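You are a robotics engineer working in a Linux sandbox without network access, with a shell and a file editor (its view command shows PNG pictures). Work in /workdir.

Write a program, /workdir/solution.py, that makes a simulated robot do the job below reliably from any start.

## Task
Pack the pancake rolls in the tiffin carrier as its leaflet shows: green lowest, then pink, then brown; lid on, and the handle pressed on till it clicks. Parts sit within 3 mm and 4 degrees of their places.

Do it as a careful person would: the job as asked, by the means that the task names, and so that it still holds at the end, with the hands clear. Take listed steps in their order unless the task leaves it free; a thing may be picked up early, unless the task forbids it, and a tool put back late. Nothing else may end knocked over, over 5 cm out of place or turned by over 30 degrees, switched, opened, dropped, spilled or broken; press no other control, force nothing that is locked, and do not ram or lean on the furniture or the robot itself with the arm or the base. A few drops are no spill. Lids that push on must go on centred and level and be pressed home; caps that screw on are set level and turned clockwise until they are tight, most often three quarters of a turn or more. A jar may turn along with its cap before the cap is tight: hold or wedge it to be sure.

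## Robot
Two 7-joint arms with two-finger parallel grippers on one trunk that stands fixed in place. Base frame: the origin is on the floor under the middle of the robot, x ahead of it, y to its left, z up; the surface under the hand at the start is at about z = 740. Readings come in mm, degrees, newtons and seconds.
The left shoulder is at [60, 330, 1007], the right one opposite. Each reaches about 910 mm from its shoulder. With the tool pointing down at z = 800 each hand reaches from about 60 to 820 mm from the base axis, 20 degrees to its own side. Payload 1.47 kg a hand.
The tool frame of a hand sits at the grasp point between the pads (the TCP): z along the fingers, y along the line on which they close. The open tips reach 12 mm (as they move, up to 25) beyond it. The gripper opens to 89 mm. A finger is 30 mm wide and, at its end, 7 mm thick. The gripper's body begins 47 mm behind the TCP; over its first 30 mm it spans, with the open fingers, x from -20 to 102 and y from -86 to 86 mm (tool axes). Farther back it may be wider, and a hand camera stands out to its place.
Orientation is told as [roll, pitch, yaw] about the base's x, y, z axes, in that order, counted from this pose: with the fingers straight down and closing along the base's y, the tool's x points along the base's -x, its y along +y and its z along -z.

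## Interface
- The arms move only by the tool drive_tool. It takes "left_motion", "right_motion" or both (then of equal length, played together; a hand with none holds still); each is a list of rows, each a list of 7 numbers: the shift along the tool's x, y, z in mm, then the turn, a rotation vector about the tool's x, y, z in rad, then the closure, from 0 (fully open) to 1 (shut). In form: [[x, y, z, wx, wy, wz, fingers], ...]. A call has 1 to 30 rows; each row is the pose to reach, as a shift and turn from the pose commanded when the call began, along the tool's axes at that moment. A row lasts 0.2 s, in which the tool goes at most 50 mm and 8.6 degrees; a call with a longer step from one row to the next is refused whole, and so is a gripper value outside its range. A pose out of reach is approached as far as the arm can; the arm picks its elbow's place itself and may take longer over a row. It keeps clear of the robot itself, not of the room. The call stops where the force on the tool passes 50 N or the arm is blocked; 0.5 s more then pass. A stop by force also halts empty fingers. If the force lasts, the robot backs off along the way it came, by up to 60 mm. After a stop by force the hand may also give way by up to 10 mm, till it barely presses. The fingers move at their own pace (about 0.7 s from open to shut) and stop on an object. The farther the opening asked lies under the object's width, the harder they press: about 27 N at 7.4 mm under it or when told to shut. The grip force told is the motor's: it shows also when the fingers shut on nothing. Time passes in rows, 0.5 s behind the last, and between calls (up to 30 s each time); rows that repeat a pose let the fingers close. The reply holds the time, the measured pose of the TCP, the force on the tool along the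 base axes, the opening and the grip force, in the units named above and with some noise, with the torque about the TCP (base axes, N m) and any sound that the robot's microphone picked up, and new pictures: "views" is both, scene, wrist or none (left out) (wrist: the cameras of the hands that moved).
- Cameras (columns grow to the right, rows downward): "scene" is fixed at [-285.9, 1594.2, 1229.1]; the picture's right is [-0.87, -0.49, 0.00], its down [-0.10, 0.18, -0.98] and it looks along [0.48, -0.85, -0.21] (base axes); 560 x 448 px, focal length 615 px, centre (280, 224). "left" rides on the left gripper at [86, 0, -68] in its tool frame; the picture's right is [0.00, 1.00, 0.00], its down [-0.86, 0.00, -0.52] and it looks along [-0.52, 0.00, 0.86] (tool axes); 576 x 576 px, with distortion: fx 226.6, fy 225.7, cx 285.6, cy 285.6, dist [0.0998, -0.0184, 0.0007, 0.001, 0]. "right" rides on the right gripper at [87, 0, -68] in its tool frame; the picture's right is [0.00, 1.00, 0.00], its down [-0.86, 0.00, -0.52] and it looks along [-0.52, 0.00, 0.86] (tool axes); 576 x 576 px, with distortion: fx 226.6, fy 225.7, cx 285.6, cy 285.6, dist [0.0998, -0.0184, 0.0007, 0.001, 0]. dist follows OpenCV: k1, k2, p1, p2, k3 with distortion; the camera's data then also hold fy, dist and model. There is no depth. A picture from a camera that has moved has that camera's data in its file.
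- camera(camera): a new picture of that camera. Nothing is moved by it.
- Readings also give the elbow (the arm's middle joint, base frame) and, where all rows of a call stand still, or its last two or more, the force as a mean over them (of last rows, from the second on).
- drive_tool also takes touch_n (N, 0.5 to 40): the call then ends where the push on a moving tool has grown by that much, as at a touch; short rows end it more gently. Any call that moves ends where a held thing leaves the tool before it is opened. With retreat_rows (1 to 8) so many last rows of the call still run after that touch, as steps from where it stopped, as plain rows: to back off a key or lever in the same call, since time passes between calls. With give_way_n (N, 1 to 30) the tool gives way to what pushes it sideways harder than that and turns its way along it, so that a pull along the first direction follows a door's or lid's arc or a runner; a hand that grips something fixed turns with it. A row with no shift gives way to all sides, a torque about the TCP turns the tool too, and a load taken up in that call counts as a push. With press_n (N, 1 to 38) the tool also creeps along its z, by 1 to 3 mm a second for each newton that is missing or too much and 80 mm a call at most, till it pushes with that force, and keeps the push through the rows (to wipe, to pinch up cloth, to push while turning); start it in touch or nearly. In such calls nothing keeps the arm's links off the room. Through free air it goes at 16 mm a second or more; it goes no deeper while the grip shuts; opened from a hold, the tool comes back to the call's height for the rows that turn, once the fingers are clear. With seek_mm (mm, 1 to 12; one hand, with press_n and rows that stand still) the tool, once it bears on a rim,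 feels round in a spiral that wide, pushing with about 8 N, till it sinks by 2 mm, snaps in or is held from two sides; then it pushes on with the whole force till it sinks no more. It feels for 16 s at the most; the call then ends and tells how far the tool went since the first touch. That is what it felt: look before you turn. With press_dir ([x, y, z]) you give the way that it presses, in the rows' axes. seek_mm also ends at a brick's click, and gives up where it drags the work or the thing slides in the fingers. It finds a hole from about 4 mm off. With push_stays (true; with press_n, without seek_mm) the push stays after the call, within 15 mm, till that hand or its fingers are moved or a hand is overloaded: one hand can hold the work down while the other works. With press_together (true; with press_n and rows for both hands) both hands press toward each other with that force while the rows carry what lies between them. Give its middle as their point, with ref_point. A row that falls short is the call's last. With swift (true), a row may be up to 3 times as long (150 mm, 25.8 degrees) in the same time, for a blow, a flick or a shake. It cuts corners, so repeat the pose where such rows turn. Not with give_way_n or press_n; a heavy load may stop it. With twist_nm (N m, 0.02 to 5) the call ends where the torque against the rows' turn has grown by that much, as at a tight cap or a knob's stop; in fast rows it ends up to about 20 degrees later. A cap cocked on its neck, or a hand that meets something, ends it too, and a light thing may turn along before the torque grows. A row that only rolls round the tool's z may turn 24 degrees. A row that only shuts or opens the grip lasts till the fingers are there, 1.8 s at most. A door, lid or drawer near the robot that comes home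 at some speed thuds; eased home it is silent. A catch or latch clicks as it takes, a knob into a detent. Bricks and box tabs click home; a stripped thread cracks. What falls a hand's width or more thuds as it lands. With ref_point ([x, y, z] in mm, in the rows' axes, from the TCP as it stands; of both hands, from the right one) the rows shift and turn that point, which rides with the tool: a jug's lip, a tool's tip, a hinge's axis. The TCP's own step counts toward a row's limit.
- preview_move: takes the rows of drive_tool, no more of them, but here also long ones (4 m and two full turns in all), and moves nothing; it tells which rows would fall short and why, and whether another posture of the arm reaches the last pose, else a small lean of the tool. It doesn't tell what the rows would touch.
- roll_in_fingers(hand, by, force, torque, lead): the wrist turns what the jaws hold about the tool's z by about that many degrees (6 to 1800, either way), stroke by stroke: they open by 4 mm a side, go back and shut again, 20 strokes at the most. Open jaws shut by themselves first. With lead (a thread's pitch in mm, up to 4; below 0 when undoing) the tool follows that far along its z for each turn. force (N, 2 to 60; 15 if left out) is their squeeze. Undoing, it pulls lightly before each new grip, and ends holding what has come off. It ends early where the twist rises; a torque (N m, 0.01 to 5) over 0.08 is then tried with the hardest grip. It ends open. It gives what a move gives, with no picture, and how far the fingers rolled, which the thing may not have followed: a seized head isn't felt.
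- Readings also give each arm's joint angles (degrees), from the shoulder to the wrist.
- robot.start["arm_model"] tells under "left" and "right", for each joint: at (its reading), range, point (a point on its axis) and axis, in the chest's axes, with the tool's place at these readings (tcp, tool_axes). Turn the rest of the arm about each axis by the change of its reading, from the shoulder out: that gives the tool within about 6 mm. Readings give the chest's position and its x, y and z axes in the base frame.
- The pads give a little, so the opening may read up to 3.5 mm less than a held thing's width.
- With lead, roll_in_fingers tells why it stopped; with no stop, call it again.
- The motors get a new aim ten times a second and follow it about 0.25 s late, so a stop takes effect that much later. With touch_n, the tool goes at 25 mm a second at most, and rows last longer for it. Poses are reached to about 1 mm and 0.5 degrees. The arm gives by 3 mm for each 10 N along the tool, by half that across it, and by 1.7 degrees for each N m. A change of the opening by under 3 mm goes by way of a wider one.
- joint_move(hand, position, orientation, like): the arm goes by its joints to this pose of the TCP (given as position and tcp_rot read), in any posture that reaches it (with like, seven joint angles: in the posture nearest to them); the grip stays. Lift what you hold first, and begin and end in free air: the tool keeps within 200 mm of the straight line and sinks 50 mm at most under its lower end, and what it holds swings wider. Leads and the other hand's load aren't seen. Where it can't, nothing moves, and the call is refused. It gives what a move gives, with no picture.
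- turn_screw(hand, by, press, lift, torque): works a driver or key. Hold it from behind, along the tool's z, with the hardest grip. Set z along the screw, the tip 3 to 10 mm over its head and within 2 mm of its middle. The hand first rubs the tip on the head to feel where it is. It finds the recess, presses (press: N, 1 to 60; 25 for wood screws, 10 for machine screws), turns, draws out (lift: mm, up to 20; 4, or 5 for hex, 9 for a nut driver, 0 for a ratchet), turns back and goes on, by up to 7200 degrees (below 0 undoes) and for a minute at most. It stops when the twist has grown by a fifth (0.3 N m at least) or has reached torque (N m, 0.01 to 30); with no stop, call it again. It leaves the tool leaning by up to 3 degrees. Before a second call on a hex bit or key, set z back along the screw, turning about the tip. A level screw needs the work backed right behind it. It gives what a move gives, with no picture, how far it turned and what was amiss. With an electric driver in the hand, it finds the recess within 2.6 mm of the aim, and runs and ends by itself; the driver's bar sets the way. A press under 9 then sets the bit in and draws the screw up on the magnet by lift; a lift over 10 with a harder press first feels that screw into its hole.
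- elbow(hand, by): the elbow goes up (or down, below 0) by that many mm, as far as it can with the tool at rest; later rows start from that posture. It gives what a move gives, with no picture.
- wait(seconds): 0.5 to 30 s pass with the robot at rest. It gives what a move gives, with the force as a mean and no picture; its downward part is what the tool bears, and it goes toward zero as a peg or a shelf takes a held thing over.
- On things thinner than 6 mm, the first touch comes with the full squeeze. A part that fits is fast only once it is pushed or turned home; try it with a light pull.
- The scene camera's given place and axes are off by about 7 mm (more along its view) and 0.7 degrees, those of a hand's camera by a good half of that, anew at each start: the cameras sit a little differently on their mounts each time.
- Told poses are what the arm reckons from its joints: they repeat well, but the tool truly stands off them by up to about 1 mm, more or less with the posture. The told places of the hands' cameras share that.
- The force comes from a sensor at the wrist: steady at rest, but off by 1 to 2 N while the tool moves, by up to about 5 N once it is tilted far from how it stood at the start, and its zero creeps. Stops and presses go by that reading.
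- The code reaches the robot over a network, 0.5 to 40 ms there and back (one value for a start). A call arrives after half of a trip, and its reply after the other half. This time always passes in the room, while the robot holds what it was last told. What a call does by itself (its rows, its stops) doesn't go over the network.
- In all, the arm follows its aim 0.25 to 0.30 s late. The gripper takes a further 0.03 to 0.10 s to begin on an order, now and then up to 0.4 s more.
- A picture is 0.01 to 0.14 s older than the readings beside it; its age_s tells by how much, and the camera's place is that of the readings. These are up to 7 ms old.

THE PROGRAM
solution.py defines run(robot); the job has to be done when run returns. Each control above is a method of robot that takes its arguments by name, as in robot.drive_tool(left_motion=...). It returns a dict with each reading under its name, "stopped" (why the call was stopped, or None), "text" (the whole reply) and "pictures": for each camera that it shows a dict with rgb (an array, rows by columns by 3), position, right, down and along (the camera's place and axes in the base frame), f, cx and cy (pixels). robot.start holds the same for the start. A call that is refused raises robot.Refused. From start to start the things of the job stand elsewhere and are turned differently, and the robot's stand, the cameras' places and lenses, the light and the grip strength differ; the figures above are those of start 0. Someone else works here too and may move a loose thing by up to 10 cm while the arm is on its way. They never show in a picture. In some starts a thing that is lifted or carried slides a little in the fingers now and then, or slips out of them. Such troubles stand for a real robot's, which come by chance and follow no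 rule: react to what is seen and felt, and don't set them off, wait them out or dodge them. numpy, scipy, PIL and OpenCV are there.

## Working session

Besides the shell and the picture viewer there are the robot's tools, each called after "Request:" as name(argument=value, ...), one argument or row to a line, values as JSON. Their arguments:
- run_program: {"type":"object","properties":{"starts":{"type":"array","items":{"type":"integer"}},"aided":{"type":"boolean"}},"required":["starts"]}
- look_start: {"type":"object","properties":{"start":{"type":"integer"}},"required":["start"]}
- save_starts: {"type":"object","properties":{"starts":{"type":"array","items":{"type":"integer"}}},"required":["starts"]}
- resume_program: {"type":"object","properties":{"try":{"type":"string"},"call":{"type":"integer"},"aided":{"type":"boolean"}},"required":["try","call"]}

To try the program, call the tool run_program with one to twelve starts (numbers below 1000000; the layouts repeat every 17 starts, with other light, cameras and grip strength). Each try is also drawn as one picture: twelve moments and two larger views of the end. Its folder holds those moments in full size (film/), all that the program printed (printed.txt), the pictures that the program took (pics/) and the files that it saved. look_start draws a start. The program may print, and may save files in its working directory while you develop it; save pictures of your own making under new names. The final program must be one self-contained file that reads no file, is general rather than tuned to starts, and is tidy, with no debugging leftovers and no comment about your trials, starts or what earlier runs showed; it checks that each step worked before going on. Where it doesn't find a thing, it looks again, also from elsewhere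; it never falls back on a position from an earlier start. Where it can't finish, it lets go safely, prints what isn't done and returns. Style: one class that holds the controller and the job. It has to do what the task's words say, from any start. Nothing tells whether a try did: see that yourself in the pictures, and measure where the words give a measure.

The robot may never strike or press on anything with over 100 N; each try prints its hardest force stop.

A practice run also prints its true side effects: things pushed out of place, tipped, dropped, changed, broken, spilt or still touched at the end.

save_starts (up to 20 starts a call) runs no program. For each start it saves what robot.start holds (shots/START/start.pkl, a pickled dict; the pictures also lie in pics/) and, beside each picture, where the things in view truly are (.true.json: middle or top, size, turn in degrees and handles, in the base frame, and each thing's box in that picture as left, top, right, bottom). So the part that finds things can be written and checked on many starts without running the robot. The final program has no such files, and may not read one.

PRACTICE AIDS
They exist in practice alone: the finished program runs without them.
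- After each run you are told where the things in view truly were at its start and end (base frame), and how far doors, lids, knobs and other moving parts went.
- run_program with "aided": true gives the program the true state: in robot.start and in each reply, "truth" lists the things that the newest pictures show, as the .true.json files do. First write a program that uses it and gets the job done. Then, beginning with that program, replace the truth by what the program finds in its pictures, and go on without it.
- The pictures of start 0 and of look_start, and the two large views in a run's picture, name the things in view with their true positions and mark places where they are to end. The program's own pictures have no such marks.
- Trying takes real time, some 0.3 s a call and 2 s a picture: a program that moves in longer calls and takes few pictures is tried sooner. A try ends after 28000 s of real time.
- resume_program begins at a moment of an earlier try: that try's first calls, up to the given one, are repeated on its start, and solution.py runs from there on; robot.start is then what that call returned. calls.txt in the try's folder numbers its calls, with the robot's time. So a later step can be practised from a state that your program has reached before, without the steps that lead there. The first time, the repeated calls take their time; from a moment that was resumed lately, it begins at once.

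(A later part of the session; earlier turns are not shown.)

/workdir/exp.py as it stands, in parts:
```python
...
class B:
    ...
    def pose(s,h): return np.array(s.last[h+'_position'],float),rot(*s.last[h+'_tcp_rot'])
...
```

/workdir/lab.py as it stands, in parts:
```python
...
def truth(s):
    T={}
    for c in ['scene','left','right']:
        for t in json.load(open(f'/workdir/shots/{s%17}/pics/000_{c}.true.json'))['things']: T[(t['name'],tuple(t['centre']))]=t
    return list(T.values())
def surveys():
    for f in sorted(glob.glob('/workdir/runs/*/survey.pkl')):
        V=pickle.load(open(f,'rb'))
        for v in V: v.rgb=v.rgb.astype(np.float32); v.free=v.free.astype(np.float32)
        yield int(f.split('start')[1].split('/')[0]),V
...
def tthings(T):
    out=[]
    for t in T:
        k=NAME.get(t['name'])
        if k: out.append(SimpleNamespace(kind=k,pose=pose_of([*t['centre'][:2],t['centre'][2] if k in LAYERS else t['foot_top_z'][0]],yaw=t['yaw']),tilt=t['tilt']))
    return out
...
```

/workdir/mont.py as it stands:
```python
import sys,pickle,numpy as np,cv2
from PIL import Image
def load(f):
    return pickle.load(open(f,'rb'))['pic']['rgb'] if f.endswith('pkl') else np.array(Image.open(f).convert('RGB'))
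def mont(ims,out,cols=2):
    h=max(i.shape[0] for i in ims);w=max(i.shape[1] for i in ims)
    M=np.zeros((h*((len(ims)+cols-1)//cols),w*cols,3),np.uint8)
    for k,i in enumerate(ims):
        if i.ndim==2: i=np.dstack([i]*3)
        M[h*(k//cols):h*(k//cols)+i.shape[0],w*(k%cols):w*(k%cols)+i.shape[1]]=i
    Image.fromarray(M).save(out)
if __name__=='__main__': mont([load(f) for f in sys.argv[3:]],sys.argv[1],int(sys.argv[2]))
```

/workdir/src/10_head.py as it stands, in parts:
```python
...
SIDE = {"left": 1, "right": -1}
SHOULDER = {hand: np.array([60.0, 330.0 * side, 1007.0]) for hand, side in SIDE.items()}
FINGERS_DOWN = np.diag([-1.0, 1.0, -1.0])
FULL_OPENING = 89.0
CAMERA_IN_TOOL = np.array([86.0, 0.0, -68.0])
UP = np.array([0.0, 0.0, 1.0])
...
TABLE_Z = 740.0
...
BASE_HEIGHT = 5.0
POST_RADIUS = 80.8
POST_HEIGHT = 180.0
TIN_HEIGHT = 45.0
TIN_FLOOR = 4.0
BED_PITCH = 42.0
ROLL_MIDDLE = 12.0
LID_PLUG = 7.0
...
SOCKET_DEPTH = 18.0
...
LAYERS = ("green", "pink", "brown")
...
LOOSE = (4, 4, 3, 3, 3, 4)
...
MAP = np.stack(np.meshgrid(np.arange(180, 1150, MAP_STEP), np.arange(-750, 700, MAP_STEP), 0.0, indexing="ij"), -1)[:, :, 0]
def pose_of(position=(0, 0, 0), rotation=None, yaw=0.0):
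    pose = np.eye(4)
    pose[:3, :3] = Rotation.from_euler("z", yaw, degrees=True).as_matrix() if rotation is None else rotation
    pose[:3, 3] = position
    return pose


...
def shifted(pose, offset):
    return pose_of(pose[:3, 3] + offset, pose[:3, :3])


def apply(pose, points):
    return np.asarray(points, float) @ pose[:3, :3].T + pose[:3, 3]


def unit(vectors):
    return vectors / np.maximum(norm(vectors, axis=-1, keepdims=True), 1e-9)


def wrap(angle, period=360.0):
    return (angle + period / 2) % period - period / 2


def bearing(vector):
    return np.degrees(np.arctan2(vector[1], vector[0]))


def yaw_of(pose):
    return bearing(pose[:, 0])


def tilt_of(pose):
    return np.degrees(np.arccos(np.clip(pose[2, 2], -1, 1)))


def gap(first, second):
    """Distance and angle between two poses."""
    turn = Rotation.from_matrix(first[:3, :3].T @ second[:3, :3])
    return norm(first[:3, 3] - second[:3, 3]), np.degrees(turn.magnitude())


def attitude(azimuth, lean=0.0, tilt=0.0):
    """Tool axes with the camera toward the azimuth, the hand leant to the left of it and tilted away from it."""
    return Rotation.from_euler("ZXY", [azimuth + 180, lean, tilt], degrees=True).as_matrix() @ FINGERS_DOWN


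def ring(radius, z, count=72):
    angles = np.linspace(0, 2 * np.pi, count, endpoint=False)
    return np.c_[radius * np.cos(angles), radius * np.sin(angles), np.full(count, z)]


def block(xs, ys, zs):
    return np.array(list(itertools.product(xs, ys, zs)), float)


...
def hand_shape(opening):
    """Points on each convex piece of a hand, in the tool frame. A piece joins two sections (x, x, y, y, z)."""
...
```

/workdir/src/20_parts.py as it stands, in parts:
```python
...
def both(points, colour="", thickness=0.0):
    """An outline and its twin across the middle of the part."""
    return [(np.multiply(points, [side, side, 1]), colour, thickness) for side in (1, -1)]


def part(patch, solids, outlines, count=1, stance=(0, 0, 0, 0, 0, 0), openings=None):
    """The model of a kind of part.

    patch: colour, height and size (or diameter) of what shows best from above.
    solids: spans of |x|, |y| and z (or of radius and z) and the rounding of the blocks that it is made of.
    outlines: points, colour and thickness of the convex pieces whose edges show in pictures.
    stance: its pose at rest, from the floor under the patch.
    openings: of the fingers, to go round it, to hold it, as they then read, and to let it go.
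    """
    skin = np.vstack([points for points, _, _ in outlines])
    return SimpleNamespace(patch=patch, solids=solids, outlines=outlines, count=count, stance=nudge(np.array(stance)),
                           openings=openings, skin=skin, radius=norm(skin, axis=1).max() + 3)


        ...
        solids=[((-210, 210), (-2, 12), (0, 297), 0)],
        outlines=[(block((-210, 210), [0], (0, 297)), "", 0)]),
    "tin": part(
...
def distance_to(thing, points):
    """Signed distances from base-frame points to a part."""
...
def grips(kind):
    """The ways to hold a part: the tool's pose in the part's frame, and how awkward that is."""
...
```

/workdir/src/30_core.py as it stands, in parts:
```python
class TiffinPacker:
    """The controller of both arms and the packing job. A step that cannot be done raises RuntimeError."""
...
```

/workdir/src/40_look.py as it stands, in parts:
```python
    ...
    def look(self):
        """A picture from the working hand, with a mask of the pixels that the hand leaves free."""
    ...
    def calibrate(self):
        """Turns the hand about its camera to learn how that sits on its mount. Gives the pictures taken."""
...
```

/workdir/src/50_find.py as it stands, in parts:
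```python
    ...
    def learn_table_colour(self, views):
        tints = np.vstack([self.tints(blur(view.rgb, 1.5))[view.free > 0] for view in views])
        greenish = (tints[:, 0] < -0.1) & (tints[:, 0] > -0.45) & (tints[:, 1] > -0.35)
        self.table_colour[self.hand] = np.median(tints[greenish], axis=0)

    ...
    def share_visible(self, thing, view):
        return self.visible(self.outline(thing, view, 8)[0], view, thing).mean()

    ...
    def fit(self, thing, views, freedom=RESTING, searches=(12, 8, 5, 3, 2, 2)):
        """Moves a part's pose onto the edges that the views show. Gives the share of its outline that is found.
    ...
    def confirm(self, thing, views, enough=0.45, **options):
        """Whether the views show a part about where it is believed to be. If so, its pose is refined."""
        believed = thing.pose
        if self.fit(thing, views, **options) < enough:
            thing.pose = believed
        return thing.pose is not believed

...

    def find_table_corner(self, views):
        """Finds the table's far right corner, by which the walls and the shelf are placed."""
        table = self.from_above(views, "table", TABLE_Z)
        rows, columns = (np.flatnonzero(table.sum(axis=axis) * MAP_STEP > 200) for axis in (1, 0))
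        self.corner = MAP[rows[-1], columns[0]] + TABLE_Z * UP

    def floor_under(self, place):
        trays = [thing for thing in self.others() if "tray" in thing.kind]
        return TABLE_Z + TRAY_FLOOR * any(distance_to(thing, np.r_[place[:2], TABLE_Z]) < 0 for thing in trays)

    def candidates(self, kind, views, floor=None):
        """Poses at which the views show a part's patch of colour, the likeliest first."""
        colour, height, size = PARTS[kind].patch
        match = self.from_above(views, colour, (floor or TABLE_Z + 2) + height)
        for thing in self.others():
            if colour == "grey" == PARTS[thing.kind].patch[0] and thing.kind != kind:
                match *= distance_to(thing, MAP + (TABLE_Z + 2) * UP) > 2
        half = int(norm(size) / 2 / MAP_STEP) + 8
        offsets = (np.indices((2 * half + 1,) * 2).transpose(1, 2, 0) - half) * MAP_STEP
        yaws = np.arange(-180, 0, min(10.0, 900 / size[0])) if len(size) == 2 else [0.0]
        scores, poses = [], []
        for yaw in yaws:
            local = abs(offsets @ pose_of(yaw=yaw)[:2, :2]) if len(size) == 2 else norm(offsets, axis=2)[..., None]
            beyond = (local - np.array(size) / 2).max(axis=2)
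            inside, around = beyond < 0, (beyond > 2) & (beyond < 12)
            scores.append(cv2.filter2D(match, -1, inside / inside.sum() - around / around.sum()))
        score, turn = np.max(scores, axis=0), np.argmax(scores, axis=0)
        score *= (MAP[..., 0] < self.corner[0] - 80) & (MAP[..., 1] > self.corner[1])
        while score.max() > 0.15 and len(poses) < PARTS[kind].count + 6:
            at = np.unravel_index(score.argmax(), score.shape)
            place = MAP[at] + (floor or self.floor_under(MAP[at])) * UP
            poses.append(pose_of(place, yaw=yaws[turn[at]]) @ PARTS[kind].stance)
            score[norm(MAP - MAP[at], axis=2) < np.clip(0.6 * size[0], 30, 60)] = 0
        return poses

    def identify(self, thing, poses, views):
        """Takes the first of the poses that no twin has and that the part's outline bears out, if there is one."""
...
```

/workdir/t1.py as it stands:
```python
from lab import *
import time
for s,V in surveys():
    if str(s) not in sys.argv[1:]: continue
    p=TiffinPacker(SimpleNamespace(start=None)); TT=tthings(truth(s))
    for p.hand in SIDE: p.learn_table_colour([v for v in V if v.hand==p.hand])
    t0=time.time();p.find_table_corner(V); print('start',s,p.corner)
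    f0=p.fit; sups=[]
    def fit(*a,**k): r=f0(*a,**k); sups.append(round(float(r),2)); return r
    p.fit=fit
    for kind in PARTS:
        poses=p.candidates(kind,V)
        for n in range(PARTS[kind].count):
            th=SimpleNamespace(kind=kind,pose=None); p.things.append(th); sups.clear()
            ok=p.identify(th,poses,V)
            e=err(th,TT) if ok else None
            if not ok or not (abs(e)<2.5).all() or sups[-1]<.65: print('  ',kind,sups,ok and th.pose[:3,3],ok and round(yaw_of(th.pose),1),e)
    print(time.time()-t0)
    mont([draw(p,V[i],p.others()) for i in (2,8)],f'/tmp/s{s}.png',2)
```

```bash
cd /workdir && python - <<'E'
s=open('/workdir/src/20_parts.py').read()
s=s.replace('''outlines=[(block((-210, 210), [0], (0, 297)), "", 0)]),''','''outlines=[(block((-210, 210), [-2], [0]), "", 0), *both(block([210], [0], (0, 120)))]),''')
s=s.replace('''    skin = np.vstack([points for points, _, _ in outlines])
''','''    skin = np.vstack([points for points, _, _ in outlines])
    radius = max(norm([xs[1], ys[1] if ys else 0, zs[1]]) for xs, ys, zs, _ in solids)
''').replace("radius=norm(skin, axis=1).max() + 3)","radius=radius)")
open('/workdir/src/20_parts.py','w').write(s)
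E
export OMP_NUM_THREADS=1 OPENBLAS_NUM_THREADS=1; (python t1.py 0 1 7 10 > /tmp/c1.txt 2>&1 & python t1.py 11 13 16 >/tmp/c2.txt 2>&1; wait); cat /tmp/c1.txt /tmp/c2.txt | grep "start\|leafl"
```

```text
start 0 [ 995. -530.  740.]
   leaflet [] False False None
start 1 [1027.5 -477.5  740. ]
   leaflet [] False False None
start 10 [1032.5 -527.5  740. ]
   leaflet [] False False None
start 7 [1027.5 -480.   740. ]
   leaflet [] False False None
start 11 [ 995.  -527.5  740. ]
   leaflet [] False False None
start 13 [ 992.5 -630.   740. ]
   leaflet [] False False None
start 16 [1035. -530.  740.]
   leaflet [] False False None
```

View /tmp/s7.png

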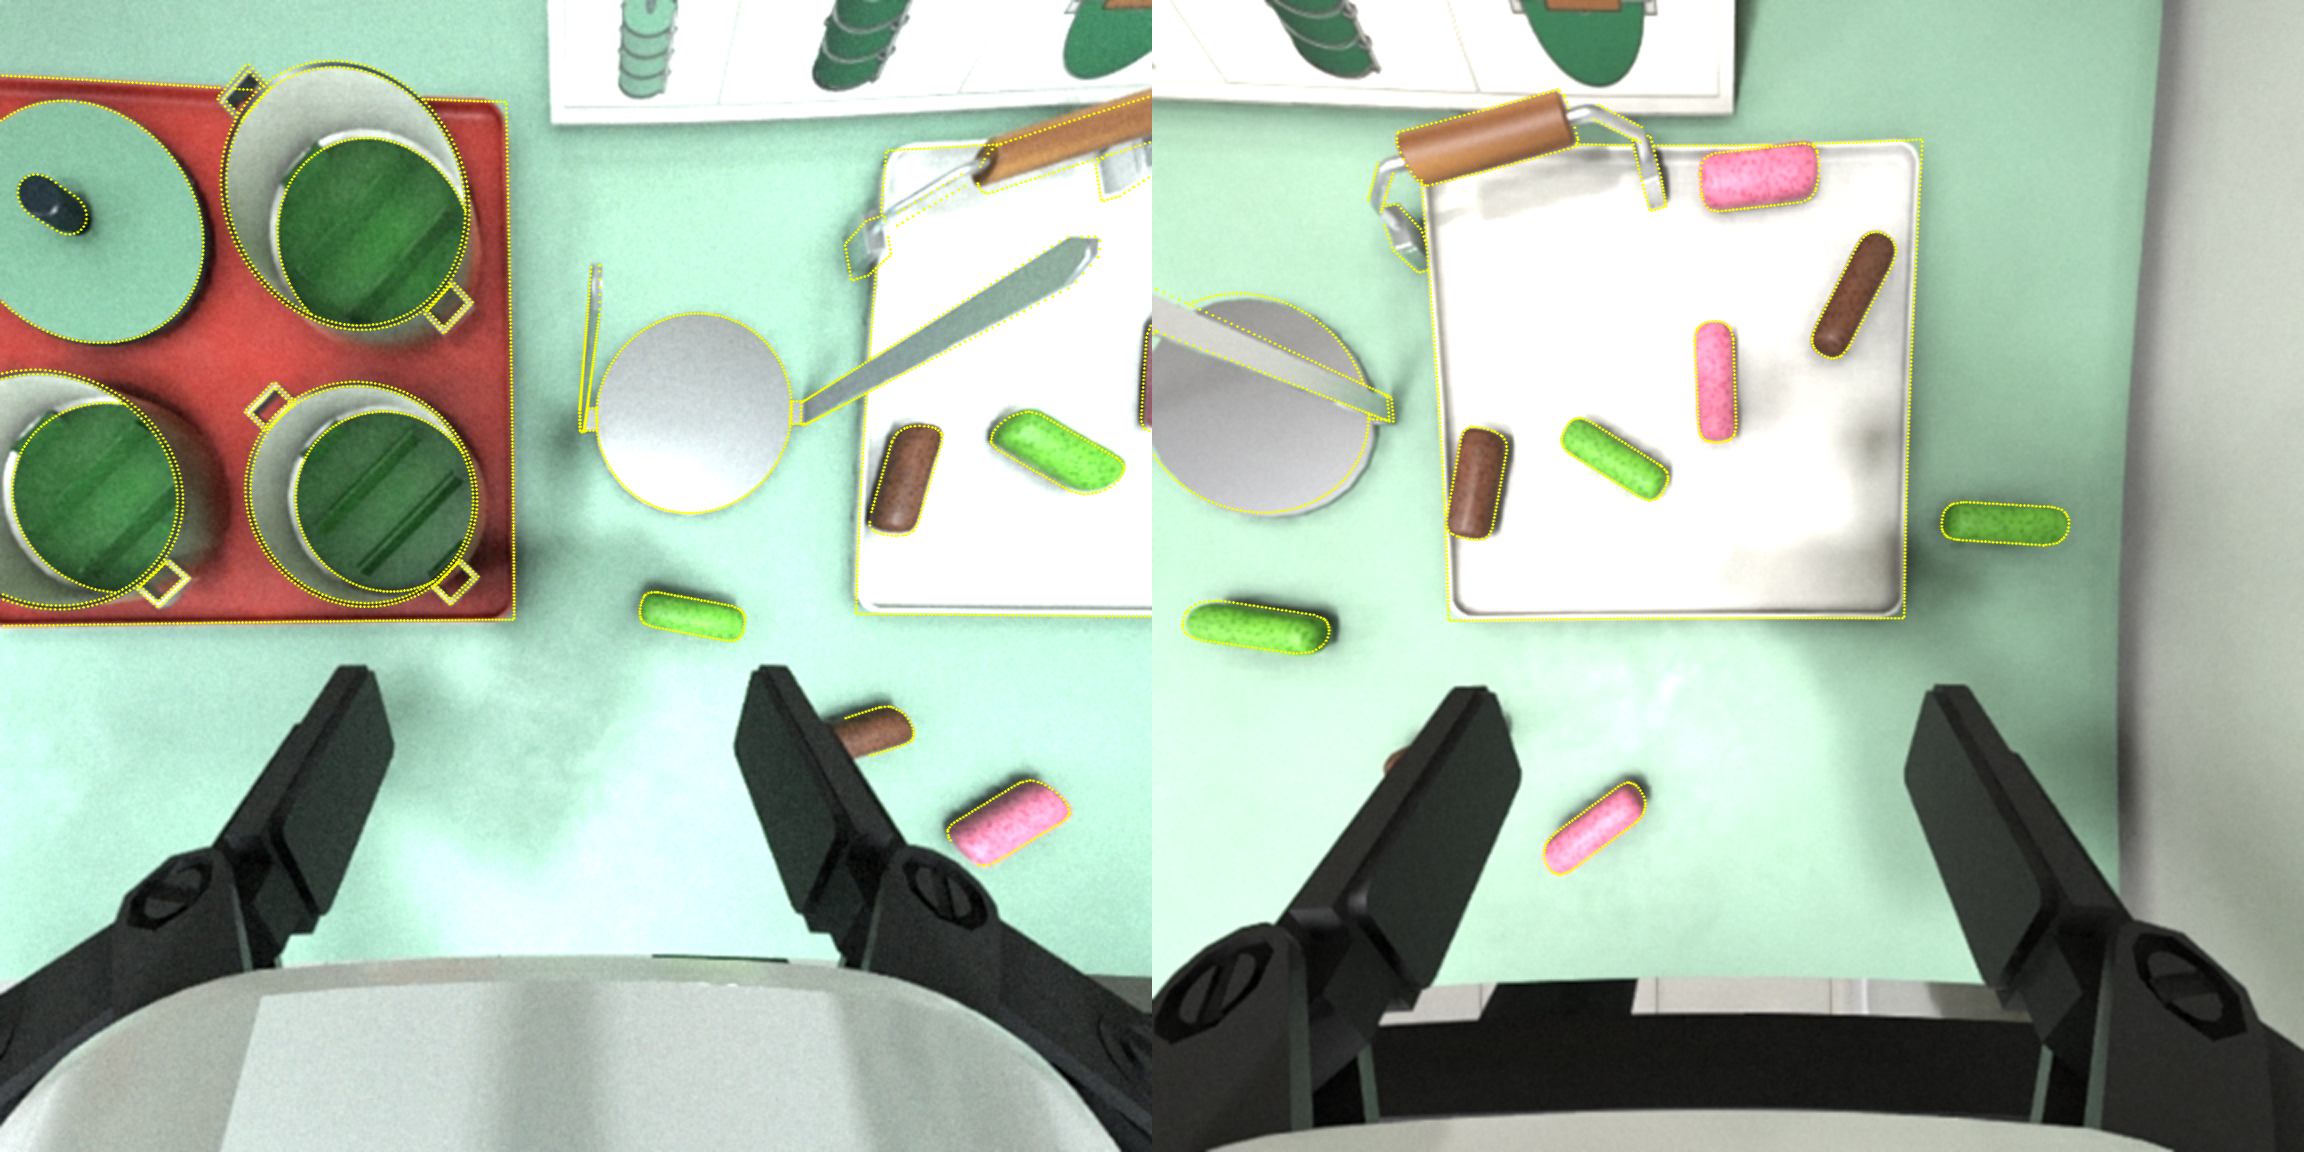

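```bash
cd /workdir && cat > t4.py <<'E'
from lab import *
for s,V in surveys():
    p=TiffinPacker(SimpleNamespace(start=None)); TT=tthings(truth(s)); p.things=TT
    for p.hand in SIDE: p.learn_table_colour([v for v in V if v.hand==p.hand])
    if s==7:
        p.find_table_corner(V)
        for q in p.candidates('leaflet',V): print(q[:3,3],yaw_of(q),[round(p.share_visible(SimpleNamespace(kind='leaflet',pose=q),v),2) for v in V])
    for h in SIDE:
        vs=[v for v in V if v.hand==h]; E=[]
        for v in vs:
            e=[]
            for t in TT:
                if t.kind in LAYERS and p.share_visible(t,v)>.8:
                    p0=t.pose
                    if p.fit(t,[v],(8,8,.1,.1,.1,8))>.5: e.append((t.pose-p0)[:2,3])
                    t.pose=p0
            E.append(np.mean(e,0) if e else [np.nan]*2)
        m=inv(vs[0].told)@vs[0].camera
        print(s,h[0],np.array(E).round(1).tolist(),m[:3,3].round(1),Rotation.from_matrix(m[:3,:3]).as_rotvec(degrees=True),vs[0].lens[0,0])
E
python t4.py
```

```text
0 l [[0.2, -0.5], [-0.1, -1.4], [0.3, -0.6], [0.7, -0.9], [0.0, -0.7], [-0.3, -0.7]] [ 2.  -2.   1.8] [ 0.1   0.25 -0.31] 226.6
0 r [[0.4, -0.3], [0.4, -0.2], [0.3, -0.4], [0.4, -0.6], [0.3, -0.5], [0.6, -0.3]] [ 0.9  3.  -1.4] [-0.14  0.2   0.02] 226.6
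1 l [[0.2, 1.2], [-0.4, 0.4], [0.4, 1.0], [0.7, 1.8], [-0.4, 1.3], [-0.6, 0.5]] [ 4.8  1.5 -2.9] [-0.03  0.38  0.24] 226.6
1 r [[0.3, 1.2], [0.3, 1.2], [0.1, 1.2], [-0.0, 1.0], [0.6, 0.6], [0.6, 1.0]] [-1.3  3.7 -1.4] [ 0.1  -0.41 -0.26] 226.6
10 l [[-1.1, -1.5], [-1.1, -1.7], [-0.9, -0.3], [-1.2, -0.1], [-0.1, -0.3], [-0.5, -1.5]] [-0.4  3.2 -1.8] [ 0.07  0.12 -0.26] 226.6
10 r [[-1.9, 1.2], [-1.6, 1.4], [-1.5, 0.8], [-1.7, 1.2], [-1.7, 1.2], [-1.6, 1.3]] [0.2 0.  3.3] [ 0.1  -0.01 -0.35] 226.6
11 l [[1.2, 0.3], [0.4, 0.2], [0.9, 0.5], [1.8, 0.5], [-1.2, 0.7], [0.9, -0.0]] [-0.1  4.6  5.9] [-0.12  0.1  -0.14] 226.6
11 r [[1.3, -0.2], [1.6, -0.2], [1.3, 0.3], [1.5, -0.0], [1.2, -0.1], [1.3, 0.0]] [-3.9  1.6  7.4] [ 0.22 -0.06 -0.25] 226.6
13 l [[nan, nan], [nan, nan], [nan, nan], [0.5, -2.1], [nan, nan], [nan, nan]] [0.6 3.9 0.7] [-0.5   0.36 -0.01] 226.6
13 r [[-0.2, -1.2], [-0.6, -1.0], [-0.2, -1.1], [-0.4, -0.7], [-0.5, -1.3], [-0.4, -0.8]] [ 0.9 -1.2 -0.2] [0.12 0.19 0.22] 226.6
16 l [[0.3, -0.2], [-0.1, -0.5], [0.4, -0.6], [0.6, -0.3], [0.2, -0.2], [-0.6, -0.5]] [ 2.   0.5 -4.9] [-0.18 -0.39  0.25] 226.6
16 r [[-0.9, -1.1], [-0.8, -1.3], [-0.9, -1.2], [-0.8, -1.2], [-0.9, -1.3], [-0.7, -0.9]] [ 0.9 -1.5 -0.3] [-0.17  0.37 -0.21] 226.6
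[217.51 336.75 740.  ] -87.85714285714305 [np.float64(0.0), np.float64(0.0), np.float64(0.0), np.float64(0.0), np.float64(0.0), np.float64(0.0), np.float64(0.0), np.float64(0.0), np.float64(0.0), np.float64(0.16), np.float64(0.0), np.float64(0.0)]
[217.51 396.75 740.  ] -87.85714285714305 [np.float64(0.0), np.float64(0.0), np.float64(0.0), np.float64(0.0), np.float64(0.18), np.float64(0.0), np.float64(0.0), np.float64(0.0), np.float64(0.0), np.float64(0.05), np.float64(0.0), np.float64(0.0)]
[220.01 276.75 740.  ] -87.85714285714305 [np.float64(0.0), np.float64(0.0), np.float64(0.0), np.float64(0.0), np.float64(0.0), np.float64(0.0), np.float64(0.0), np.float64(0.0), np.float64(0.0), np.float64(0.18), np.float64(0.0), np.float64(0.0)]
[215.  457.5 740. ] -90.00000000000018 [np.float64(0.17), np.float64(0.0), np.float64(0.0), np.float64(0.0), np.float64(0.16), np.float64(0.18), np.float64(0.0), np.float64(0.0), np.float64(0.0), np.float64(0.0), np.float64(0.0), np.float64(0.0)]
[220.  172.5 740. ] -90.00000000000018 [np.float64(0.0), np.float64(0.0), np.float64(0.0), np.float64(0.0), np.float64(0.0), np.float64(0.0), np.float64(0.1), np.float64(0.18), np.float64(0.12), np.float64(0.18), np.float64(0.18), np.float64(0.0)]
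[215.  517.5 740. ] -90.00000000000018 [np.float64(0.18), np.float64(0.18), np.float64(0.0), np.float64(0.0), np.float64(0.11), np.float64(0.18), np.float64(0.0), np.float64(0.0), np.float64(0.0), np.float64(0.0), np.float64(0.0), np.float64(0.0)]
[215.  577.5 740. ] -90.00000000000018 [np.float64(0.18), np.float64(0.18), np.float64(0.0), np.float64(0.0), np.float64(0.07), np.float64(0.18), np.float64(0.0), np.float64(0.0), np.float64(0.0), np.float64(0.04), np.float64(0.0), np.float64(0.0)]
7 l [[0.8, -1.0], [0.6, -1.5], [0.5, -1.7], [1.5, -2.2], [0.6, -1.2], [0.8, -1.1]] [ 2.2 -0.5 -4.1] [ 0.1   0.17 -0.04] 226.6
7 r [[-0.9, -1.3], [-0.3, -1.9], [-0.6, -1.0], [-0.5, -2.0], [-0.3, -1.6], [-0.4, -1.6]] [ 3.5 -1.3  9. ] [ 0.32 -0.11  0.25] 226.6
```

```bash
cd /workdir && python - <<'E'
s=open('/workdir/src/50_find.py').read()
s=s.replace('''    def find_table_corner(self, views):
        """Finds the table's far right corner, by which the walls and the shelf are placed."""''','''    def find_table(self, views):
        """Finds the table, and its far right corner, by which the walls and the shelf are placed."""''')
s=s.replace('''        self.corner = MAP[rows[-1], columns[0]] + TABLE_Z * UP
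''','''        self.on_table[rows[0]:rows[-1], columns[0]:columns[-1]] = True
        self.corner = MAP[rows[-1], columns[0]] + TABLE_Z * UP
''')
s=s.replace('''(floor or TABLE_Z + 2) + height)
''','''(floor or TABLE_Z + 2) + height) * self.on_table
''')
s=s.replace('''        score *= (MAP[..., 0] < self.corner[0] - 80) & (MAP[..., 1] > self.corner[1])
''','''        score *= MAP[..., 0] < self.corner[0] - 80
''')
open('/workdir/src/50_find.py','w').write(s)
E
sed -i 's/find_table_corner/find_table/' t1.py
cat > src/30_core.py <<'E'


class TiffinPacker:
    """The controller of both arms and the packing job.

    One hand works at a time while the other is parked. An attempt that goes wrong raises RuntimeError and is made anew.
    """

    def __init__(self, robot):
        self.robot = robot
        self.state = robot.start
        self.hand = "left"
        self.opening = {hand: FULL_OPENING for hand in SIDE}
        self.mount = {hand: np.eye(4) for hand in SIDE}
        self.table_colour = {}
        self.on_table = np.zeros(MAP.shape[:2], bool)
        self.corner = MAP[-1, 0] + TABLE_Z * UP
        self.things = [SimpleNamespace(kind=kind, pose=None) for kind in PARTS for _ in range(PARTS[kind].count)]
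        self.frame = self.of_kind("frame")[0]
        self.stack = [self.frame]
        self.packed_rolls = []
        self.load = None
        self.in_hand = np.eye(4)
        self.sounds = []

    def of_kind(self, kind):
        return [thing for thing in self.things if thing.kind == kind]

    def others(self, *these):
        """The parts whose places are known, but for these."""
        return [thing for thing in self.things if thing.pose is not None and not among(thing, these)]

    # ---------------------------------------------------------------- moving

    @property
    def tool(self):
        """The measured pose of the working hand."""
        turn = Rotation.from_euler("xyz", self.reading("tcp_rot"), degrees=True)
        return pose_of(self.reading("position"), turn.as_matrix() @ FINGERS_DOWN)

    def reading(self, name):
        return self.state[f"{self.hand}_{name}"]

    def drive(self, poses, **options):
        """Plays one row for each pose, and tells why the call stopped, if it did."""
        back, closure = inv(self.tool), 1 - self.opening[self.hand] / FULL_OPENING
        steps = [back @ pose for pose in poses]
        rows = [np.r_[step[:3, 3], Rotation.from_matrix(step[:3, :3]).as_rotvec(), closure].tolist() for step in steps]
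        self.state = self.robot.drive_tool(**{f"{self.hand}_motion": rows}, **options)
        self.sounds += [line for line in self.state["text"].splitlines() if line.startswith("heard")]
        if self.load:
            self.load.pose = self.tool @ self.in_hand
        return self.state["stopped"]

    def coordinates(self, pose, hand=None):
        """Position and attitude angles, with the azimuth counted so that the wrist never crosses its end stop."""
        azimuth, lean, tilt = Rotation.from_matrix(pose[:3, :3] @ FINGERS_DOWN).as_euler("ZXY", degrees=True)
        ahead = bearing(pose[:3, 3] - SHOULDER[hand or self.hand])
        return np.r_[pose[:3, 3], ahead + wrap(azimuth - 180 - ahead), lean, tilt]

    def between(self, waypoints, step):
        """Poses along straight legs, a row apart."""
        poses = []
        for start, end in zip(waypoints, waypoints[1:]):
            start, end = self.coordinates(start), self.coordinates(end)
            change = abs(end - start)
            count = int(max(norm(change[:3]) / step, (change[3] + norm(change[4:])) / 7.5)) + 1
            poses += [pose_of(at[:3], attitude(*at[3:])) for at in np.linspace(start, end, count + 1)[1:]]
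        return poses

    def move(self, *waypoints, step=35.0, **options):
        """Goes straight through the waypoints, and tells why it stopped short, if it did."""
        poses = self.between([self.tool, *waypoints], step) + [waypoints[-1]]
        for first in range(0, len(poses), 30):
            stopped = self.drive(poses[first:first + 30], **options)
            if stopped:
                return stopped
        return None

    def set_opening(self, opening):
        """Moves the fingers alone, and gives the opening that they reach."""
        self.opening[self.hand] = opening
        self.drive([self.tool] * 2)
        return self.reading("grip_width")

    @staticmethod
    def arm_at(tool, hand):
        """Where the elbow, the wrist and the back of the hand are, with the elbow up."""
        axis, shoulder = tool[:3, 2], SHOULDER[hand]
        back = tool[:3, 3] - HAND_LENGTH * axis
        wrist = back - WRIST_OFFSET * unit(back - shoulder - axis * ((back - shoulder) @ axis))
        span, out = norm(wrist - shoulder), unit(wrist - shoulder)
        bend = np.arccos(np.clip((UPPER_ARM ** 2 + span ** 2 - FOREARM ** 2) / (2 * UPPER_ARM * span), -1, 1))
        return shoulder + UPPER_ARM * (np.cos(bend) * out + np.sin(bend) * unit(UP - out * out[2])), wrist, back

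    def strain(self, tool, hand):
        """How hard a pose is for an arm: zero when easy, and one at the limit."""
        elbow, wrist, back = self.arm_at(tool, hand)
        span = norm(wrist - SHOULDER[hand])
        twist = np.degrees(np.arccos(np.clip(unit(back - wrist) @ tool[:3, 0], -1, 1)))
        kink = np.degrees(np.arctan2(unit(back - wrist) @ (wrist - elbow), tool[:3, 2] @ (wrist - elbow)))
        return max(0.0, (span - 585) / 50, (330 - span) / 70, (twist - 100) / 50, (40 - kink) / 25)

    def room_for(self, points, *ignored):
        """The least distance from points to the table, the walls, the shelf and the parts, up to 40 mm."""
        x, y, z = (points - self.corner).T
        shelf = np.hypot((-SHELF_DEPTH - x).clip(0), (SHELF_HEIGHT - z).clip(0))
        least = min(40.0, z.min(), WALL_GAP - x.max(), WALL_GAP + y.min(), shelf.min() - 10)
        for thing in self.others(*ignored):
            part = PARTS[thing.kind]
            near = points[(norm(points - thing.pose[:3, 3], axis=1) < part.radius + least)
                          & (points[:, 2] < apply(thing.pose, part.skin)[:, 2].max() + least + 180 * (thing.kind == "leaflet"))]
            if len(near):
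                least = min(least, distance_to(thing, near).min())
        return least

    def hand_points(self, tools, hand, opening, stride=1):
        """Points on the hand and under the forearm, at each of the poses."""
        points = []
        for tool in tools:
            elbow, wrist, _ = self.arm_at(tool, hand)
            forearm = np.linspace(wrist, elbow, 8)[:, None] + 55 * np.vstack([np.eye(3), -np.eye(3)])
            points += [apply(tool, hand_shape(round(opening)).points[::stride]), forearm.reshape(-1, 3)]
        return np.vstack(points)

    def free_room(self, tools):
        """The room that the working hand and its load have at these poses; negative if one is out of reach."""
        strain = max(self.strain(tool, self.hand) for tool in tools)
        if strain > 1.2:
            return -100 * strain
        opening = max(self.opening[self.hand], self.reading("grip_width"))
        load = [apply(tool @ self.in_hand, PARTS[self.load.kind].skin[::2]) for tool in tools] if self.load else []
        return self.room_for(np.vstack([self.hand_points(tools, self.hand, opening, 3), *load]), self.load)

    def travel(self, goal):
        """Goes to a pose by the lowest arch that keeps clear of everything."""
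        def raised(pose, height, pull):
            inward = unit((SHOULDER[self.hand] - pose[:3, 3]) * [1, 1, 0])
            return shifted(pose, max(height - pose[2, 3], 0) * UP + pull * inward)

        start, best, most = self.tool, None, -np.inf
        wanted = min(22.0, self.free_room([start]) - 2, self.free_room([goal]) - 2)
        lowest = min(start[2, 3], goal[2, 3])
        for pull, height in itertools.product((0, 50, 110), np.arange(lowest, max(lowest + 1, TABLE_Z + 340), 25)):
            route = [raised(start, height, pull), raised(goal, height, pull), goal]
            room = self.free_room(self.between([start, *route], 20))
            if room > most + 1:
                best, most = route, room
            if room >= wanted:
                break
        if most < min(wanted, 1.0):
            raise RuntimeError("the hand has no clear way")
        stopped = self.move(*best)
        if stopped or gap(self.tool, goal)[0] > 8:
            raise RuntimeError(f"the hand did not get there ({stopped})")

    def park(self):
        self.travel(pose_of(SHOULDER[self.hand] + [280, 30 * SIDE[self.hand], 40], attitude(0)))

    def work_with(self, hand):
        if hand != self.hand:
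            self.park()
            self.hand = hand

    def unwind(self):
        """Turns the hand by its joints so that its camera is in front and its wrist can turn either way."""
        self.state = self.robot.joint_move(hand=self.hand, position=list(self.reading("position")),
                                           orientation=[0, 0, 180], like=[22, -15, 0, 120, 0, 76, 22])
        self.park()
E
cat > src/60_watch.py <<'E'

    # ---------------------------------------------------------------- keeping track of parts

    def survey(self):
        """Calibrates both cameras and finds every part."""
        for self.hand in SIDE:
            self.unwind()
        views = []
        for hand in ("right", "left"):
            self.work_with(hand)
            views += self.calibrate()
            self.learn_table_colour([view for view in views if view.hand == hand])
        self.find_table(views)
        for kind in PARTS:
            poses = self.candidates(kind, views)
            for thing in self.of_kind(kind):
                self.identify(thing, poses, views)

    def look_at(self, points, height=170.0):
        """Takes a picture from the handiest pose that shows the points past the fingers and their load."""
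        middle, now = points.mean(axis=0), self.coordinates(self.tool)
        ahead = bearing(middle - SHOULDER[self.hand])
        turns = [now[3:], *block((now[3], ahead - 50, ahead, ahead + 50), [0], (0, 20, 35, 50))]
        offsets = block(range(-150, 151, 50), range(-150, 151, 50), height + np.array([0, 50, 100, 150]))
        options = sorted(itertools.product(turns, offsets), key=lambda option: (
            norm(option[0] - now[3:]) * (3 if self.load else 1) + norm(option[1][:2]) + option[1][2]))
        best, most = None, -1.0
        for turn, offset in options:
            axes = attitude(*turn)
            tool = pose_of(middle + offset - axes @ CAMERA_IN_TOOL, axes)
            x, y, z = (sight := apply(inv(tool), points) - CAMERA_IN_TOOL).T
            shown = (x < 0.2 * z) & (x > -0.95 * z) & (abs(y) < 0.9 * np.hypot(x, z))
            if self.load and shown.mean() > most + 0.08:
                probes = CAMERA_IN_TOOL + unit(sight)[:, None] * np.arange(30, 180, 3)[:, None]
                shown &= distance_to(SimpleNamespace(kind=self.load.kind, pose=self.in_hand), probes).min(axis=1) > 3
            if shown.mean() > most + 0.08 and self.strain(tool, self.hand) < 0.8 and self.free_room([tool]) > 18:
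                best, most = tool, shown.mean()
                if most > 0.92:
                    break
        if best is None:
            raise RuntimeError("the camera cannot be brought there")
        self.travel(best)
        return self.look()

    def search(self, thing, floor=None):
        """Looks for a part that is not where it was believed to be: near there first, then all over the table."""
        places = [] if thing.pose is None else [np.r_[thing.pose[:2, 3], TABLE_Z]]
        places += sorted(block((430, 680), (-330, -100, 130, 400), [TABLE_Z]),
                         key=lambda place: norm(place - (places or [self.tool[:3, 3]])[0]))
        thing.pose = None
        self.rise()
        for place in places:
            if not self.load and place[1] * SIDE[self.hand] < -150:
                self.work_with("left" if place[1] > 0 else "right")
            views = [self.look_at(place + ring(130, 0, 24), height=340)]
            if self.identify(thing, self.candidates(thing.kind, views, floor), views):
                return views
        raise LookupError(f"the {thing.kind} is nowhere to be seen")

    def rise(self):
        """Lifts the hand straight up as far as it easily goes, at most till it is above the posts."""
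        for height in range(260, 100, -20):
            goal = shifted(self.tool, max(TABLE_Z + height - self.tool[2, 3], 0) * UP)
            if self.strain(goal, self.hand) < 1 and self.free_room([goal]) > 10:
                self.move(goal)
                return

    def follow_carrier(self, views):
        """Refines the carrier's pose by its top part and its posts, and tells whether the views show it there."""
        top, before = self.stack[-1], self.stack[-1].pose
        if not self.confirm(top, views, freedom=(4, 4, 1, 0.3, 0.3, 3)):
            return False
        self.carry_along(before)
        if top is not self.frame:
            self.frame.pose = pose_of(np.r_[top.pose[:2, 3], self.frame.pose[2, 3]], yaw=yaw_of(self.frame.pose))
            self.fit(self.frame, views, (1.5, 1.5, 0.5, 0.1, 0.1, 2), (8, 5, 3, 2, 2))
        return True

    def carry_along(self, before):
        """Moves all that is packed as the top part has moved from an earlier pose."""
        top = self.stack[-1]
        top.pose = upright(top.pose)
        for thing in self.stack[:-1] + self.packed_rolls:
            thing.pose = top.pose @ inv(upright(before)) @ thing.pose

    def locate_carrier(self):
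        """Looks at the carrier from where it shows well, and finds it anew if it has been moved."""
        top, before = self.stack[-1], self.stack[-1].pose
        height = PARTS[top.kind].skin[:, 2].max() if top is not self.frame else 0
        views = [self.look_at(apply(before, ring(85, height, 24)))]
        if self.follow_carrier(views):
            return views
        carrier = [(thing, inv(before) @ thing.pose) for thing in self.stack + self.packed_rolls]
        for thing, _ in carrier:
            thing.pose = before if thing is top else None
        try:
            self.search(top, None if top is self.frame else before[2, 3])
        finally:
            found = before if top.pose is None else top.pose
            for thing, relative in carrier:
                thing.pose = found @ relative
        raise RuntimeError("the carrier has been moved")

    def check_load(self, view):
        """Measures how the load sits in the fingers."""
        load = self.load
        if not (abs(self.reading("grip_width") - PARTS[load.kind].openings[2]) < 3.5
                and self.confirm(load, [view], freedom=LOOSE, searches=(24, 16, 10, 6, 4, 3, 2))):
            self.load = None
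            raise RuntimeError(f"the {load.kind} is not in the hand")
        self.in_hand = inv(view.tool) @ load.pose
E
cat > src/70_handle.py <<'E'

    # ---------------------------------------------------------------- choosing grips

    def seats(self, kind, bed=0):
        """The poses in which a part sits right on the top of the carrier."""
        top = self.stack[-1].pose
        if kind in LAYERS:
            return [top @ pose_of([BED_PITCH * bed, 0, TIN_FLOOR + ROLL_MIDDLE], yaw=yaw) for yaw in (90, -90)]
        if kind == "lid":
            return [top @ pose_of((TIN_HEIGHT - LID_PLUG) * UP, yaw=yaw) for yaw in range(0, 360, 45)]
        height = POST_HEIGHT - SOCKET_DEPTH if kind == "handle" else BASE_HEIGHT + TIN_HEIGHT * (len(self.stack) - 1)
        return [upright(self.frame.pose) @ pose_of(height * UP, yaw=yaw) for yaw in (0, 180)]

    def way_down(self, kind, seat):
        """A part's pose before it goes down to its seat, and where it is let go."""
        inward = (self.stack[-1].pose[:3, 3] - seat[:3, 3]) * [1, 1, 0]
        if norm(inward) > POST_RADIUS:
            return shifted(seat, 50 * UP), shifted(seat, 2 * UP)
        if kind in LAYERS:
            return shifted(seat, 50 * UP + 0.28 * inward), shifted(seat, 6 * UP + 0.03 * inward)
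        return shifted(seat, (self.frame.pose[2, 3] + POST_HEIGHT + 14 - seat[2, 3]) * UP), seat

    def difficulty(self, hand, tools, opening, thing, room_wanted):
        """How tight and how strained it is for a hand to pass these poses; infinite if it cannot."""
        strain = max(self.strain(tool, hand) for tool in tools)
        if strain > 1:
            return np.inf
        points = self.hand_points(tools, hand, opening)
        points[:, 2] = points[:, 2].clip(self.floor_under(tools[0][:3, 3]) + 5)
        room = self.room_for(points, thing)
        return np.inf if room < -1 else strain ** 2 + 4 * np.exp(-room / room_wanted)

    def taking(self, thing, hand, grip):
        tool = thing.pose @ grip
        tools = [tool, backed_off(tool, 20), backed_off(tool, HOVER), shifted(tool, HOVER * UP)]
        return self.difficulty(hand, tools, self.opening_for(thing), thing, 2.0)

    def opening_for(self, thing):
        """How wide the fingers go round a part: only just wide enough where it lies in the carrier."""
        return PARTS[thing.kind].openings[3 if self.in_carrier(thing) else 0]

    def in_carrier(self, thing):
        return thing.pose is not None and norm((thing.pose - self.frame.pose)[:2, 3]) < POST_RADIUS

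    def setting(self, thing, hand, grip, seats):
        """The difficulty of the easiest of the seats, and that seat's index."""
        costs = []
        for seat in seats:
            above, down = (pose @ grip for pose in self.way_down(thing.kind, seat))
            tools = [down, shifted(down, (above - down)[:3, 3] / 3), above]
            costs.append(self.difficulty(hand, tools, PARTS[thing.kind].openings[3], thing, 1.5))
        return min(costs), int(np.argmin(costs))

    def best_grip(self, thing, seats):
        """The cost, hand and grip of the easiest way to take a part to one of the seats."""
        takes = sorted(((awkward + self.taking(thing, hand, grip), hand, grip)
                        for hand in SIDE for grip, awkward in grips(thing.kind)), key=lambda take: take[0])
        best = (np.inf, None, None)
        for cost, hand, grip in takes:
            if cost >= best[0]:
                break
            cost += self.setting(thing, hand, grip, seats)[0]
            if cost < best[0]:
                best = (cost, hand, grip)
        return best

    def free_seats(self, thing):
        """Poses on the roomiest spot of the table that both hands reach."""
        def room(place):
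            points = place + np.vstack([ring(radius, 9, 24) for radius in (0, 35, 70, 105, 140)])
            return min(distance_to(other, points).clip(None, 25).mean() for other in self.others(thing))

        place = max(block(range(380, 561, 30), range(-180, 181, 30), [TABLE_Z]),
                    key=lambda place: room(place) - norm(place[:2] - [470, 0]) / 100)
        return [pose_of(place, yaw=yaw_of(self.frame.pose) + yaw) @ PARTS[thing.kind].stance
                for yaw in (90, -90, 45, -45, 135, -135, 0, 180)]

    # ---------------------------------------------------------------- taking and setting down

    def pick_up(self, thing, hand, grip):
        """Takes a part, after a last look at it from right above."""
        _, holding, width, _ = PARTS[thing.kind].openings
        self.work_with(hand)
        self.opening[hand] = self.opening_for(thing)
        self.travel(backed_off(thing.pose @ grip, HOVER))
        believed, above = thing.pose, self.tool
        if not self.confirm(thing, [self.look()], searches=(18, 12, 8, 5, 3, 2)):
            self.search(thing)
        if gap(believed, thing.pose)[0] > 10 or gap(above, self.tool)[0] > 5:
            raise RuntimeError(f"the {thing.kind} has been moved")
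        self.settle(thing)
        tool = thing.pose @ grip
        if self.move(backed_off(tool, 35), tool, step=5, touch_n=4) and gap(self.tool, tool)[0] > 3:
            self.move(above)
            raise RuntimeError(f"the fingers met something beside the {thing.kind}")
        if abs(self.set_opening(holding) - width) > 3.5:
            self.set_opening(self.opening_for(thing))
            self.move(above)
            raise RuntimeError(f"the fingers missed the {thing.kind}")
        self.load, self.in_hand = thing, inv(grip)
        self.move(self.way_down(thing.kind, thing.pose)[0] @ grip, step=12)

    def settle(self, thing):
        """Puts a part that was measured to lie about flat on the table or a tray exactly so."""
        rest = self.floor_under(thing.pose[:3, 3]) + PARTS[thing.kind].stance[2, 3]
        if abs(thing.pose[2, 3] - rest) < 2.5 and tilt_of(thing.pose) < 1:
            thing.pose = pose_of(np.r_[thing.pose[:2, 3], rest], yaw=yaw_of(thing.pose))

    def carry(self, *poses, **options):
        """Moves the load straight through poses of its own, and tells why it stopped short, if it did."""
        return self.move(*(pose @ inv(self.in_hand) for pose in poses), **options)

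    def let_go(self):
        """Opens the fingers just enough, and draws them back along themselves."""
        load, self.load = self.load, None
        self.set_opening(PARTS[load.kind].openings[3])
        self.move(backed_off(self.tool, 40), step=10)

    def seat_for_load(self, seats):
        cost, index = self.setting(self.load, self.hand, inv(self.in_hand), seats)
        return seats[index] if cost < np.inf else None

    def put_aside(self):
        """Sets the load down on a free spot of the table."""
        seats = self.free_seats(self.load)
        seat = next((seat for seat in seats if self.seat_for_load([seat]) is not None), None)
        if seat is None:
            raise RuntimeError(f"there is no room for the {self.load.kind}")
        above, down = self.way_down(self.load.kind, seat)
        self.travel(above @ inv(self.in_hand))
        self.carry(shifted(down, 8 * UP), step=5, touch_n=3) or self.carry(seat, step=1.5, touch_n=2)
        self.let_go()

    def bring_over(self, bed=0):
        """Brings the load over its seat, looks at both once more, and gives the seat."""
        def nearest_seat():
            return min(self.seats(kind, bed), key=lambda pose: gap(pose, seat)[1])

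        kind = self.load.kind
        self.check_load(self.look())
        seat = self.seat_for_load(self.seats(kind, bed))
        if seat is None:
            self.put_aside()
            raise RuntimeError(f"the {kind} needs another grip")
        views = []
        if kind not in LAYERS:
            views = self.locate_carrier(seat[:3, :3] @ self.in_hand[:3, :3].T)
        self.travel(self.way_down(kind, nearest_seat())[0] @ inv(self.in_hand))
        view = self.look()
        self.check_load(view)
        if not self.follow_carrier([view, *views]):
            self.locate_carrier()
            raise RuntimeError("the carrier did not show where it was")
        return nearest_seat()

    def lay_roll(self, bed):
        seat = self.bring_over(bed)
        above, down = self.way_down(self.load.kind, seat)
        fingers = apply(down @ inv(self.in_hand), hand_shape(round(PARTS[self.load.kind].openings[3])).points)
        fingers = fingers[fingers[:, 2] < seat[2, 3] + 8]
        sink = next((sink for sink in np.arange(5.5, 0, -0.5)
                     if distance_to(self.stack[-1], fingers - sink * UP).min(initial=9) > 0.4), 0)
        down = shifted(down, -sink * UP)
        if self.carry(above, down, step=4, touch_n=2) and gap(self.load.pose, down)[0] > 4:
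            self.carry(above, step=10)
            raise RuntimeError("the roll met something on its way into the tin")
        self.let_go()

    def thread_tin(self):
        """Lowers a tin with its lugs over the posts. A lug that lands on a post shows by the torque."""
        seat = self.bring_over()
        tips = (self.frame.pose[2, 3] + POST_HEIGHT - LUG_HEIGHT - seat[2, 3]) * UP
        above = self.way_down("tin", seat)[0]
        if not self.carry(above, shifted(seat, tips + 6 * UP), step=5, touch_n=3):
            for slide in (0, 1.5, -1.5, 3, -3):
                aim = seat @ pose_of([slide, 0, 0])
                if not self.carry(shifted(aim, tips + 5 * UP), shifted(aim, tips - 14 * UP), step=2, touch_n=3):
                    self.carry(shifted(aim, 7 * UP), step=5, touch_n=4) or self.carry(shifted(aim, -3 * UP), step=1.5, touch_n=3)
                    break
                self.carry(shifted(aim, tips + 5 * UP), step=5)
        if self.load.pose[2, 3] > seat[2, 3] + 3:
            self.carry(above, step=10)
            raise RuntimeError("the tin did not go down the posts")
        self.let_go()

    def set_lid(self):
        seat = self.bring_over()
        above = self.way_down("lid", seat)[0]
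        self.carry(above, shifted(seat, 10 * UP), step=5, touch_n=3) or self.carry(shifted(seat, -5 * UP), step=1.5, touch_n=6)
        if self.load.pose[2, 3] > seat[2, 3] + 3:
            self.carry(above, step=10)
            raise RuntimeError("the lid did not go home")
        self.let_go()

    def press_handle(self):
        """Presses the handle's sockets onto the posts till they click."""
        seat = self.bring_over()
        above = self.way_down("handle", seat)[0]
        self.sounds.clear()
        for slide in (0, 1.5, -1.5, 3, -3):
            aim = seat @ pose_of([slide, 0, 0])
            self.carry(shifted(aim, (SOCKET_DEPTH + 5) * UP), step=5, touch_n=4)
            self.carry(shifted(aim, -2 * UP), step=1.5, touch_n=4)
            if self.load.pose[2, 3] < seat[2, 3] + SOCKET_DEPTH - 7:
                self.carry(shifted(aim, -8 * UP), step=1, touch_n=15)
                break
            self.carry(shifted(aim, (SOCKET_DEPTH + 5) * UP), step=5)
        if not self.sounds:
            self.carry(above, step=2, touch_n=5)
            raise RuntimeError("the handle did not click")
        self.let_go()
E
cat > src/80_job.py <<'E'

    # ---------------------------------------------------------------- the job

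    def loose(self, kind):
        """The parts of a kind that are not packed yet, all with known places."""
        things = [thing for thing in self.of_kind(kind) if not among(thing, self.stack + self.packed_rolls)]
        for thing in things:
            if thing.pose is None:
                self.search(thing)
        return things

    def fetch(self, thing, plan):
        """Picks a part up as planned. Where no grip would get it to its seat, it is first laid elsewhere."""
        cost, hand, grip = plan
        if cost < np.inf:
            return self.pick_up(thing, hand, grip)
        seats = self.free_seats(thing)
        for choice in (seats[:2], seats[2:]):
            cost, hand, grip = self.best_grip(thing, choice)
            if cost < np.inf:
                self.pick_up(thing, hand, grip)
                self.check_load(self.look())
                self.put_aside()
                raise RuntimeError(f"the {thing.kind} had to be laid elsewhere first")
        raise LookupError(f"no hand can take the {thing.kind}")

    def misfit(self, thing, seats):
        """How far a part is off the nearest of the seats, as a share of what the task allows."""
        distance, angle = min((gap(thing.pose, seat) for seat in seats), key=sum)
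        return max(distance / 3, (tilt_of(thing.pose) if thing.kind == "lid" else angle) / 4)

    def add_part(self, kind):
        """One attempt at putting a tin, the lid or the handle on. Tells whether it is seen to be on."""
        if not self.load:
            views = self.locate_carrier()
            thing = min(self.loose(kind), key=lambda thing: (not self.in_carrier(thing), norm(thing.pose[:2, 3])))
            if self.in_carrier(thing) and self.confirm(thing, views, freedom=LOOSE) and self.misfit(thing, self.seats(kind)) < 1.3:
                self.stack.append(thing)
                return True
            self.fetch(thing, self.best_grip(thing, self.seats(kind)))
        {"tin": self.thread_tin, "lid": self.set_lid, "handle": self.press_handle}[kind]()
        return False

    def add_rolls(self, colour):
        """One attempt at laying a roll in the top tin. Tells whether all three are seen to lie right."""
        if not self.load:
            views = self.locate_carrier()
            rolls, beds = self.loose(colour), [-1, 1, 0]
            for roll in [roll for roll in rolls if self.in_carrier(roll)]:
                if not self.confirm(roll, views):
                    self.search(roll)
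                for bed in beds:
                    if self.misfit(roll, self.seats(colour, bed)) < 0.85:
                        beds.remove(bed)
                        rolls = [other for other in rolls if other is not roll]
            if not beds:
                self.packed_rolls += self.of_kind(colour)
                return True
            plans = {(index, bed): self.best_grip(roll, self.seats(colour, bed))
                     for index, roll in enumerate(rolls) for bed in beds}
            order = min(itertools.permutations(range(len(rolls))),
                        key=lambda order: sum(min(plans[pair][0], 30) for pair in zip(order, beds)))
            self.bed = beds[0]
            self.fetch(rolls[order[0]], plans[order[0], beds[0]])
        self.lay_roll(self.bed)
        return False

    def complete(self, kind):
        """Repeats attempts at one step of the leaflet till it is seen to be done."""
        for _ in range(16 if kind in LAYERS else 9):
            try:
                if self.add_rolls(kind) if kind in LAYERS else self.add_part(kind):
                    return
            except RuntimeError as mishap:
                print(f"Once more: {mishap}.")
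        raise LookupError("too many attempts went wrong")

    def pack(self):
        steps = [kind for colour in LAYERS for kind in ("tin", colour)] + ["lid", "handle"]
        try:
            self.survey()
            while steps:
                self.complete(steps[0])
                steps.pop(0)
            print("The carrier is packed.")
        except (RuntimeError, LookupError, self.robot.Refused) as reason:
            print(f"Not done: {', '.join(steps)} ({reason}).")
        self.park()


def run(robot):
    TiffinPacker(robot).pack()
E
```

```text
(no output)
```

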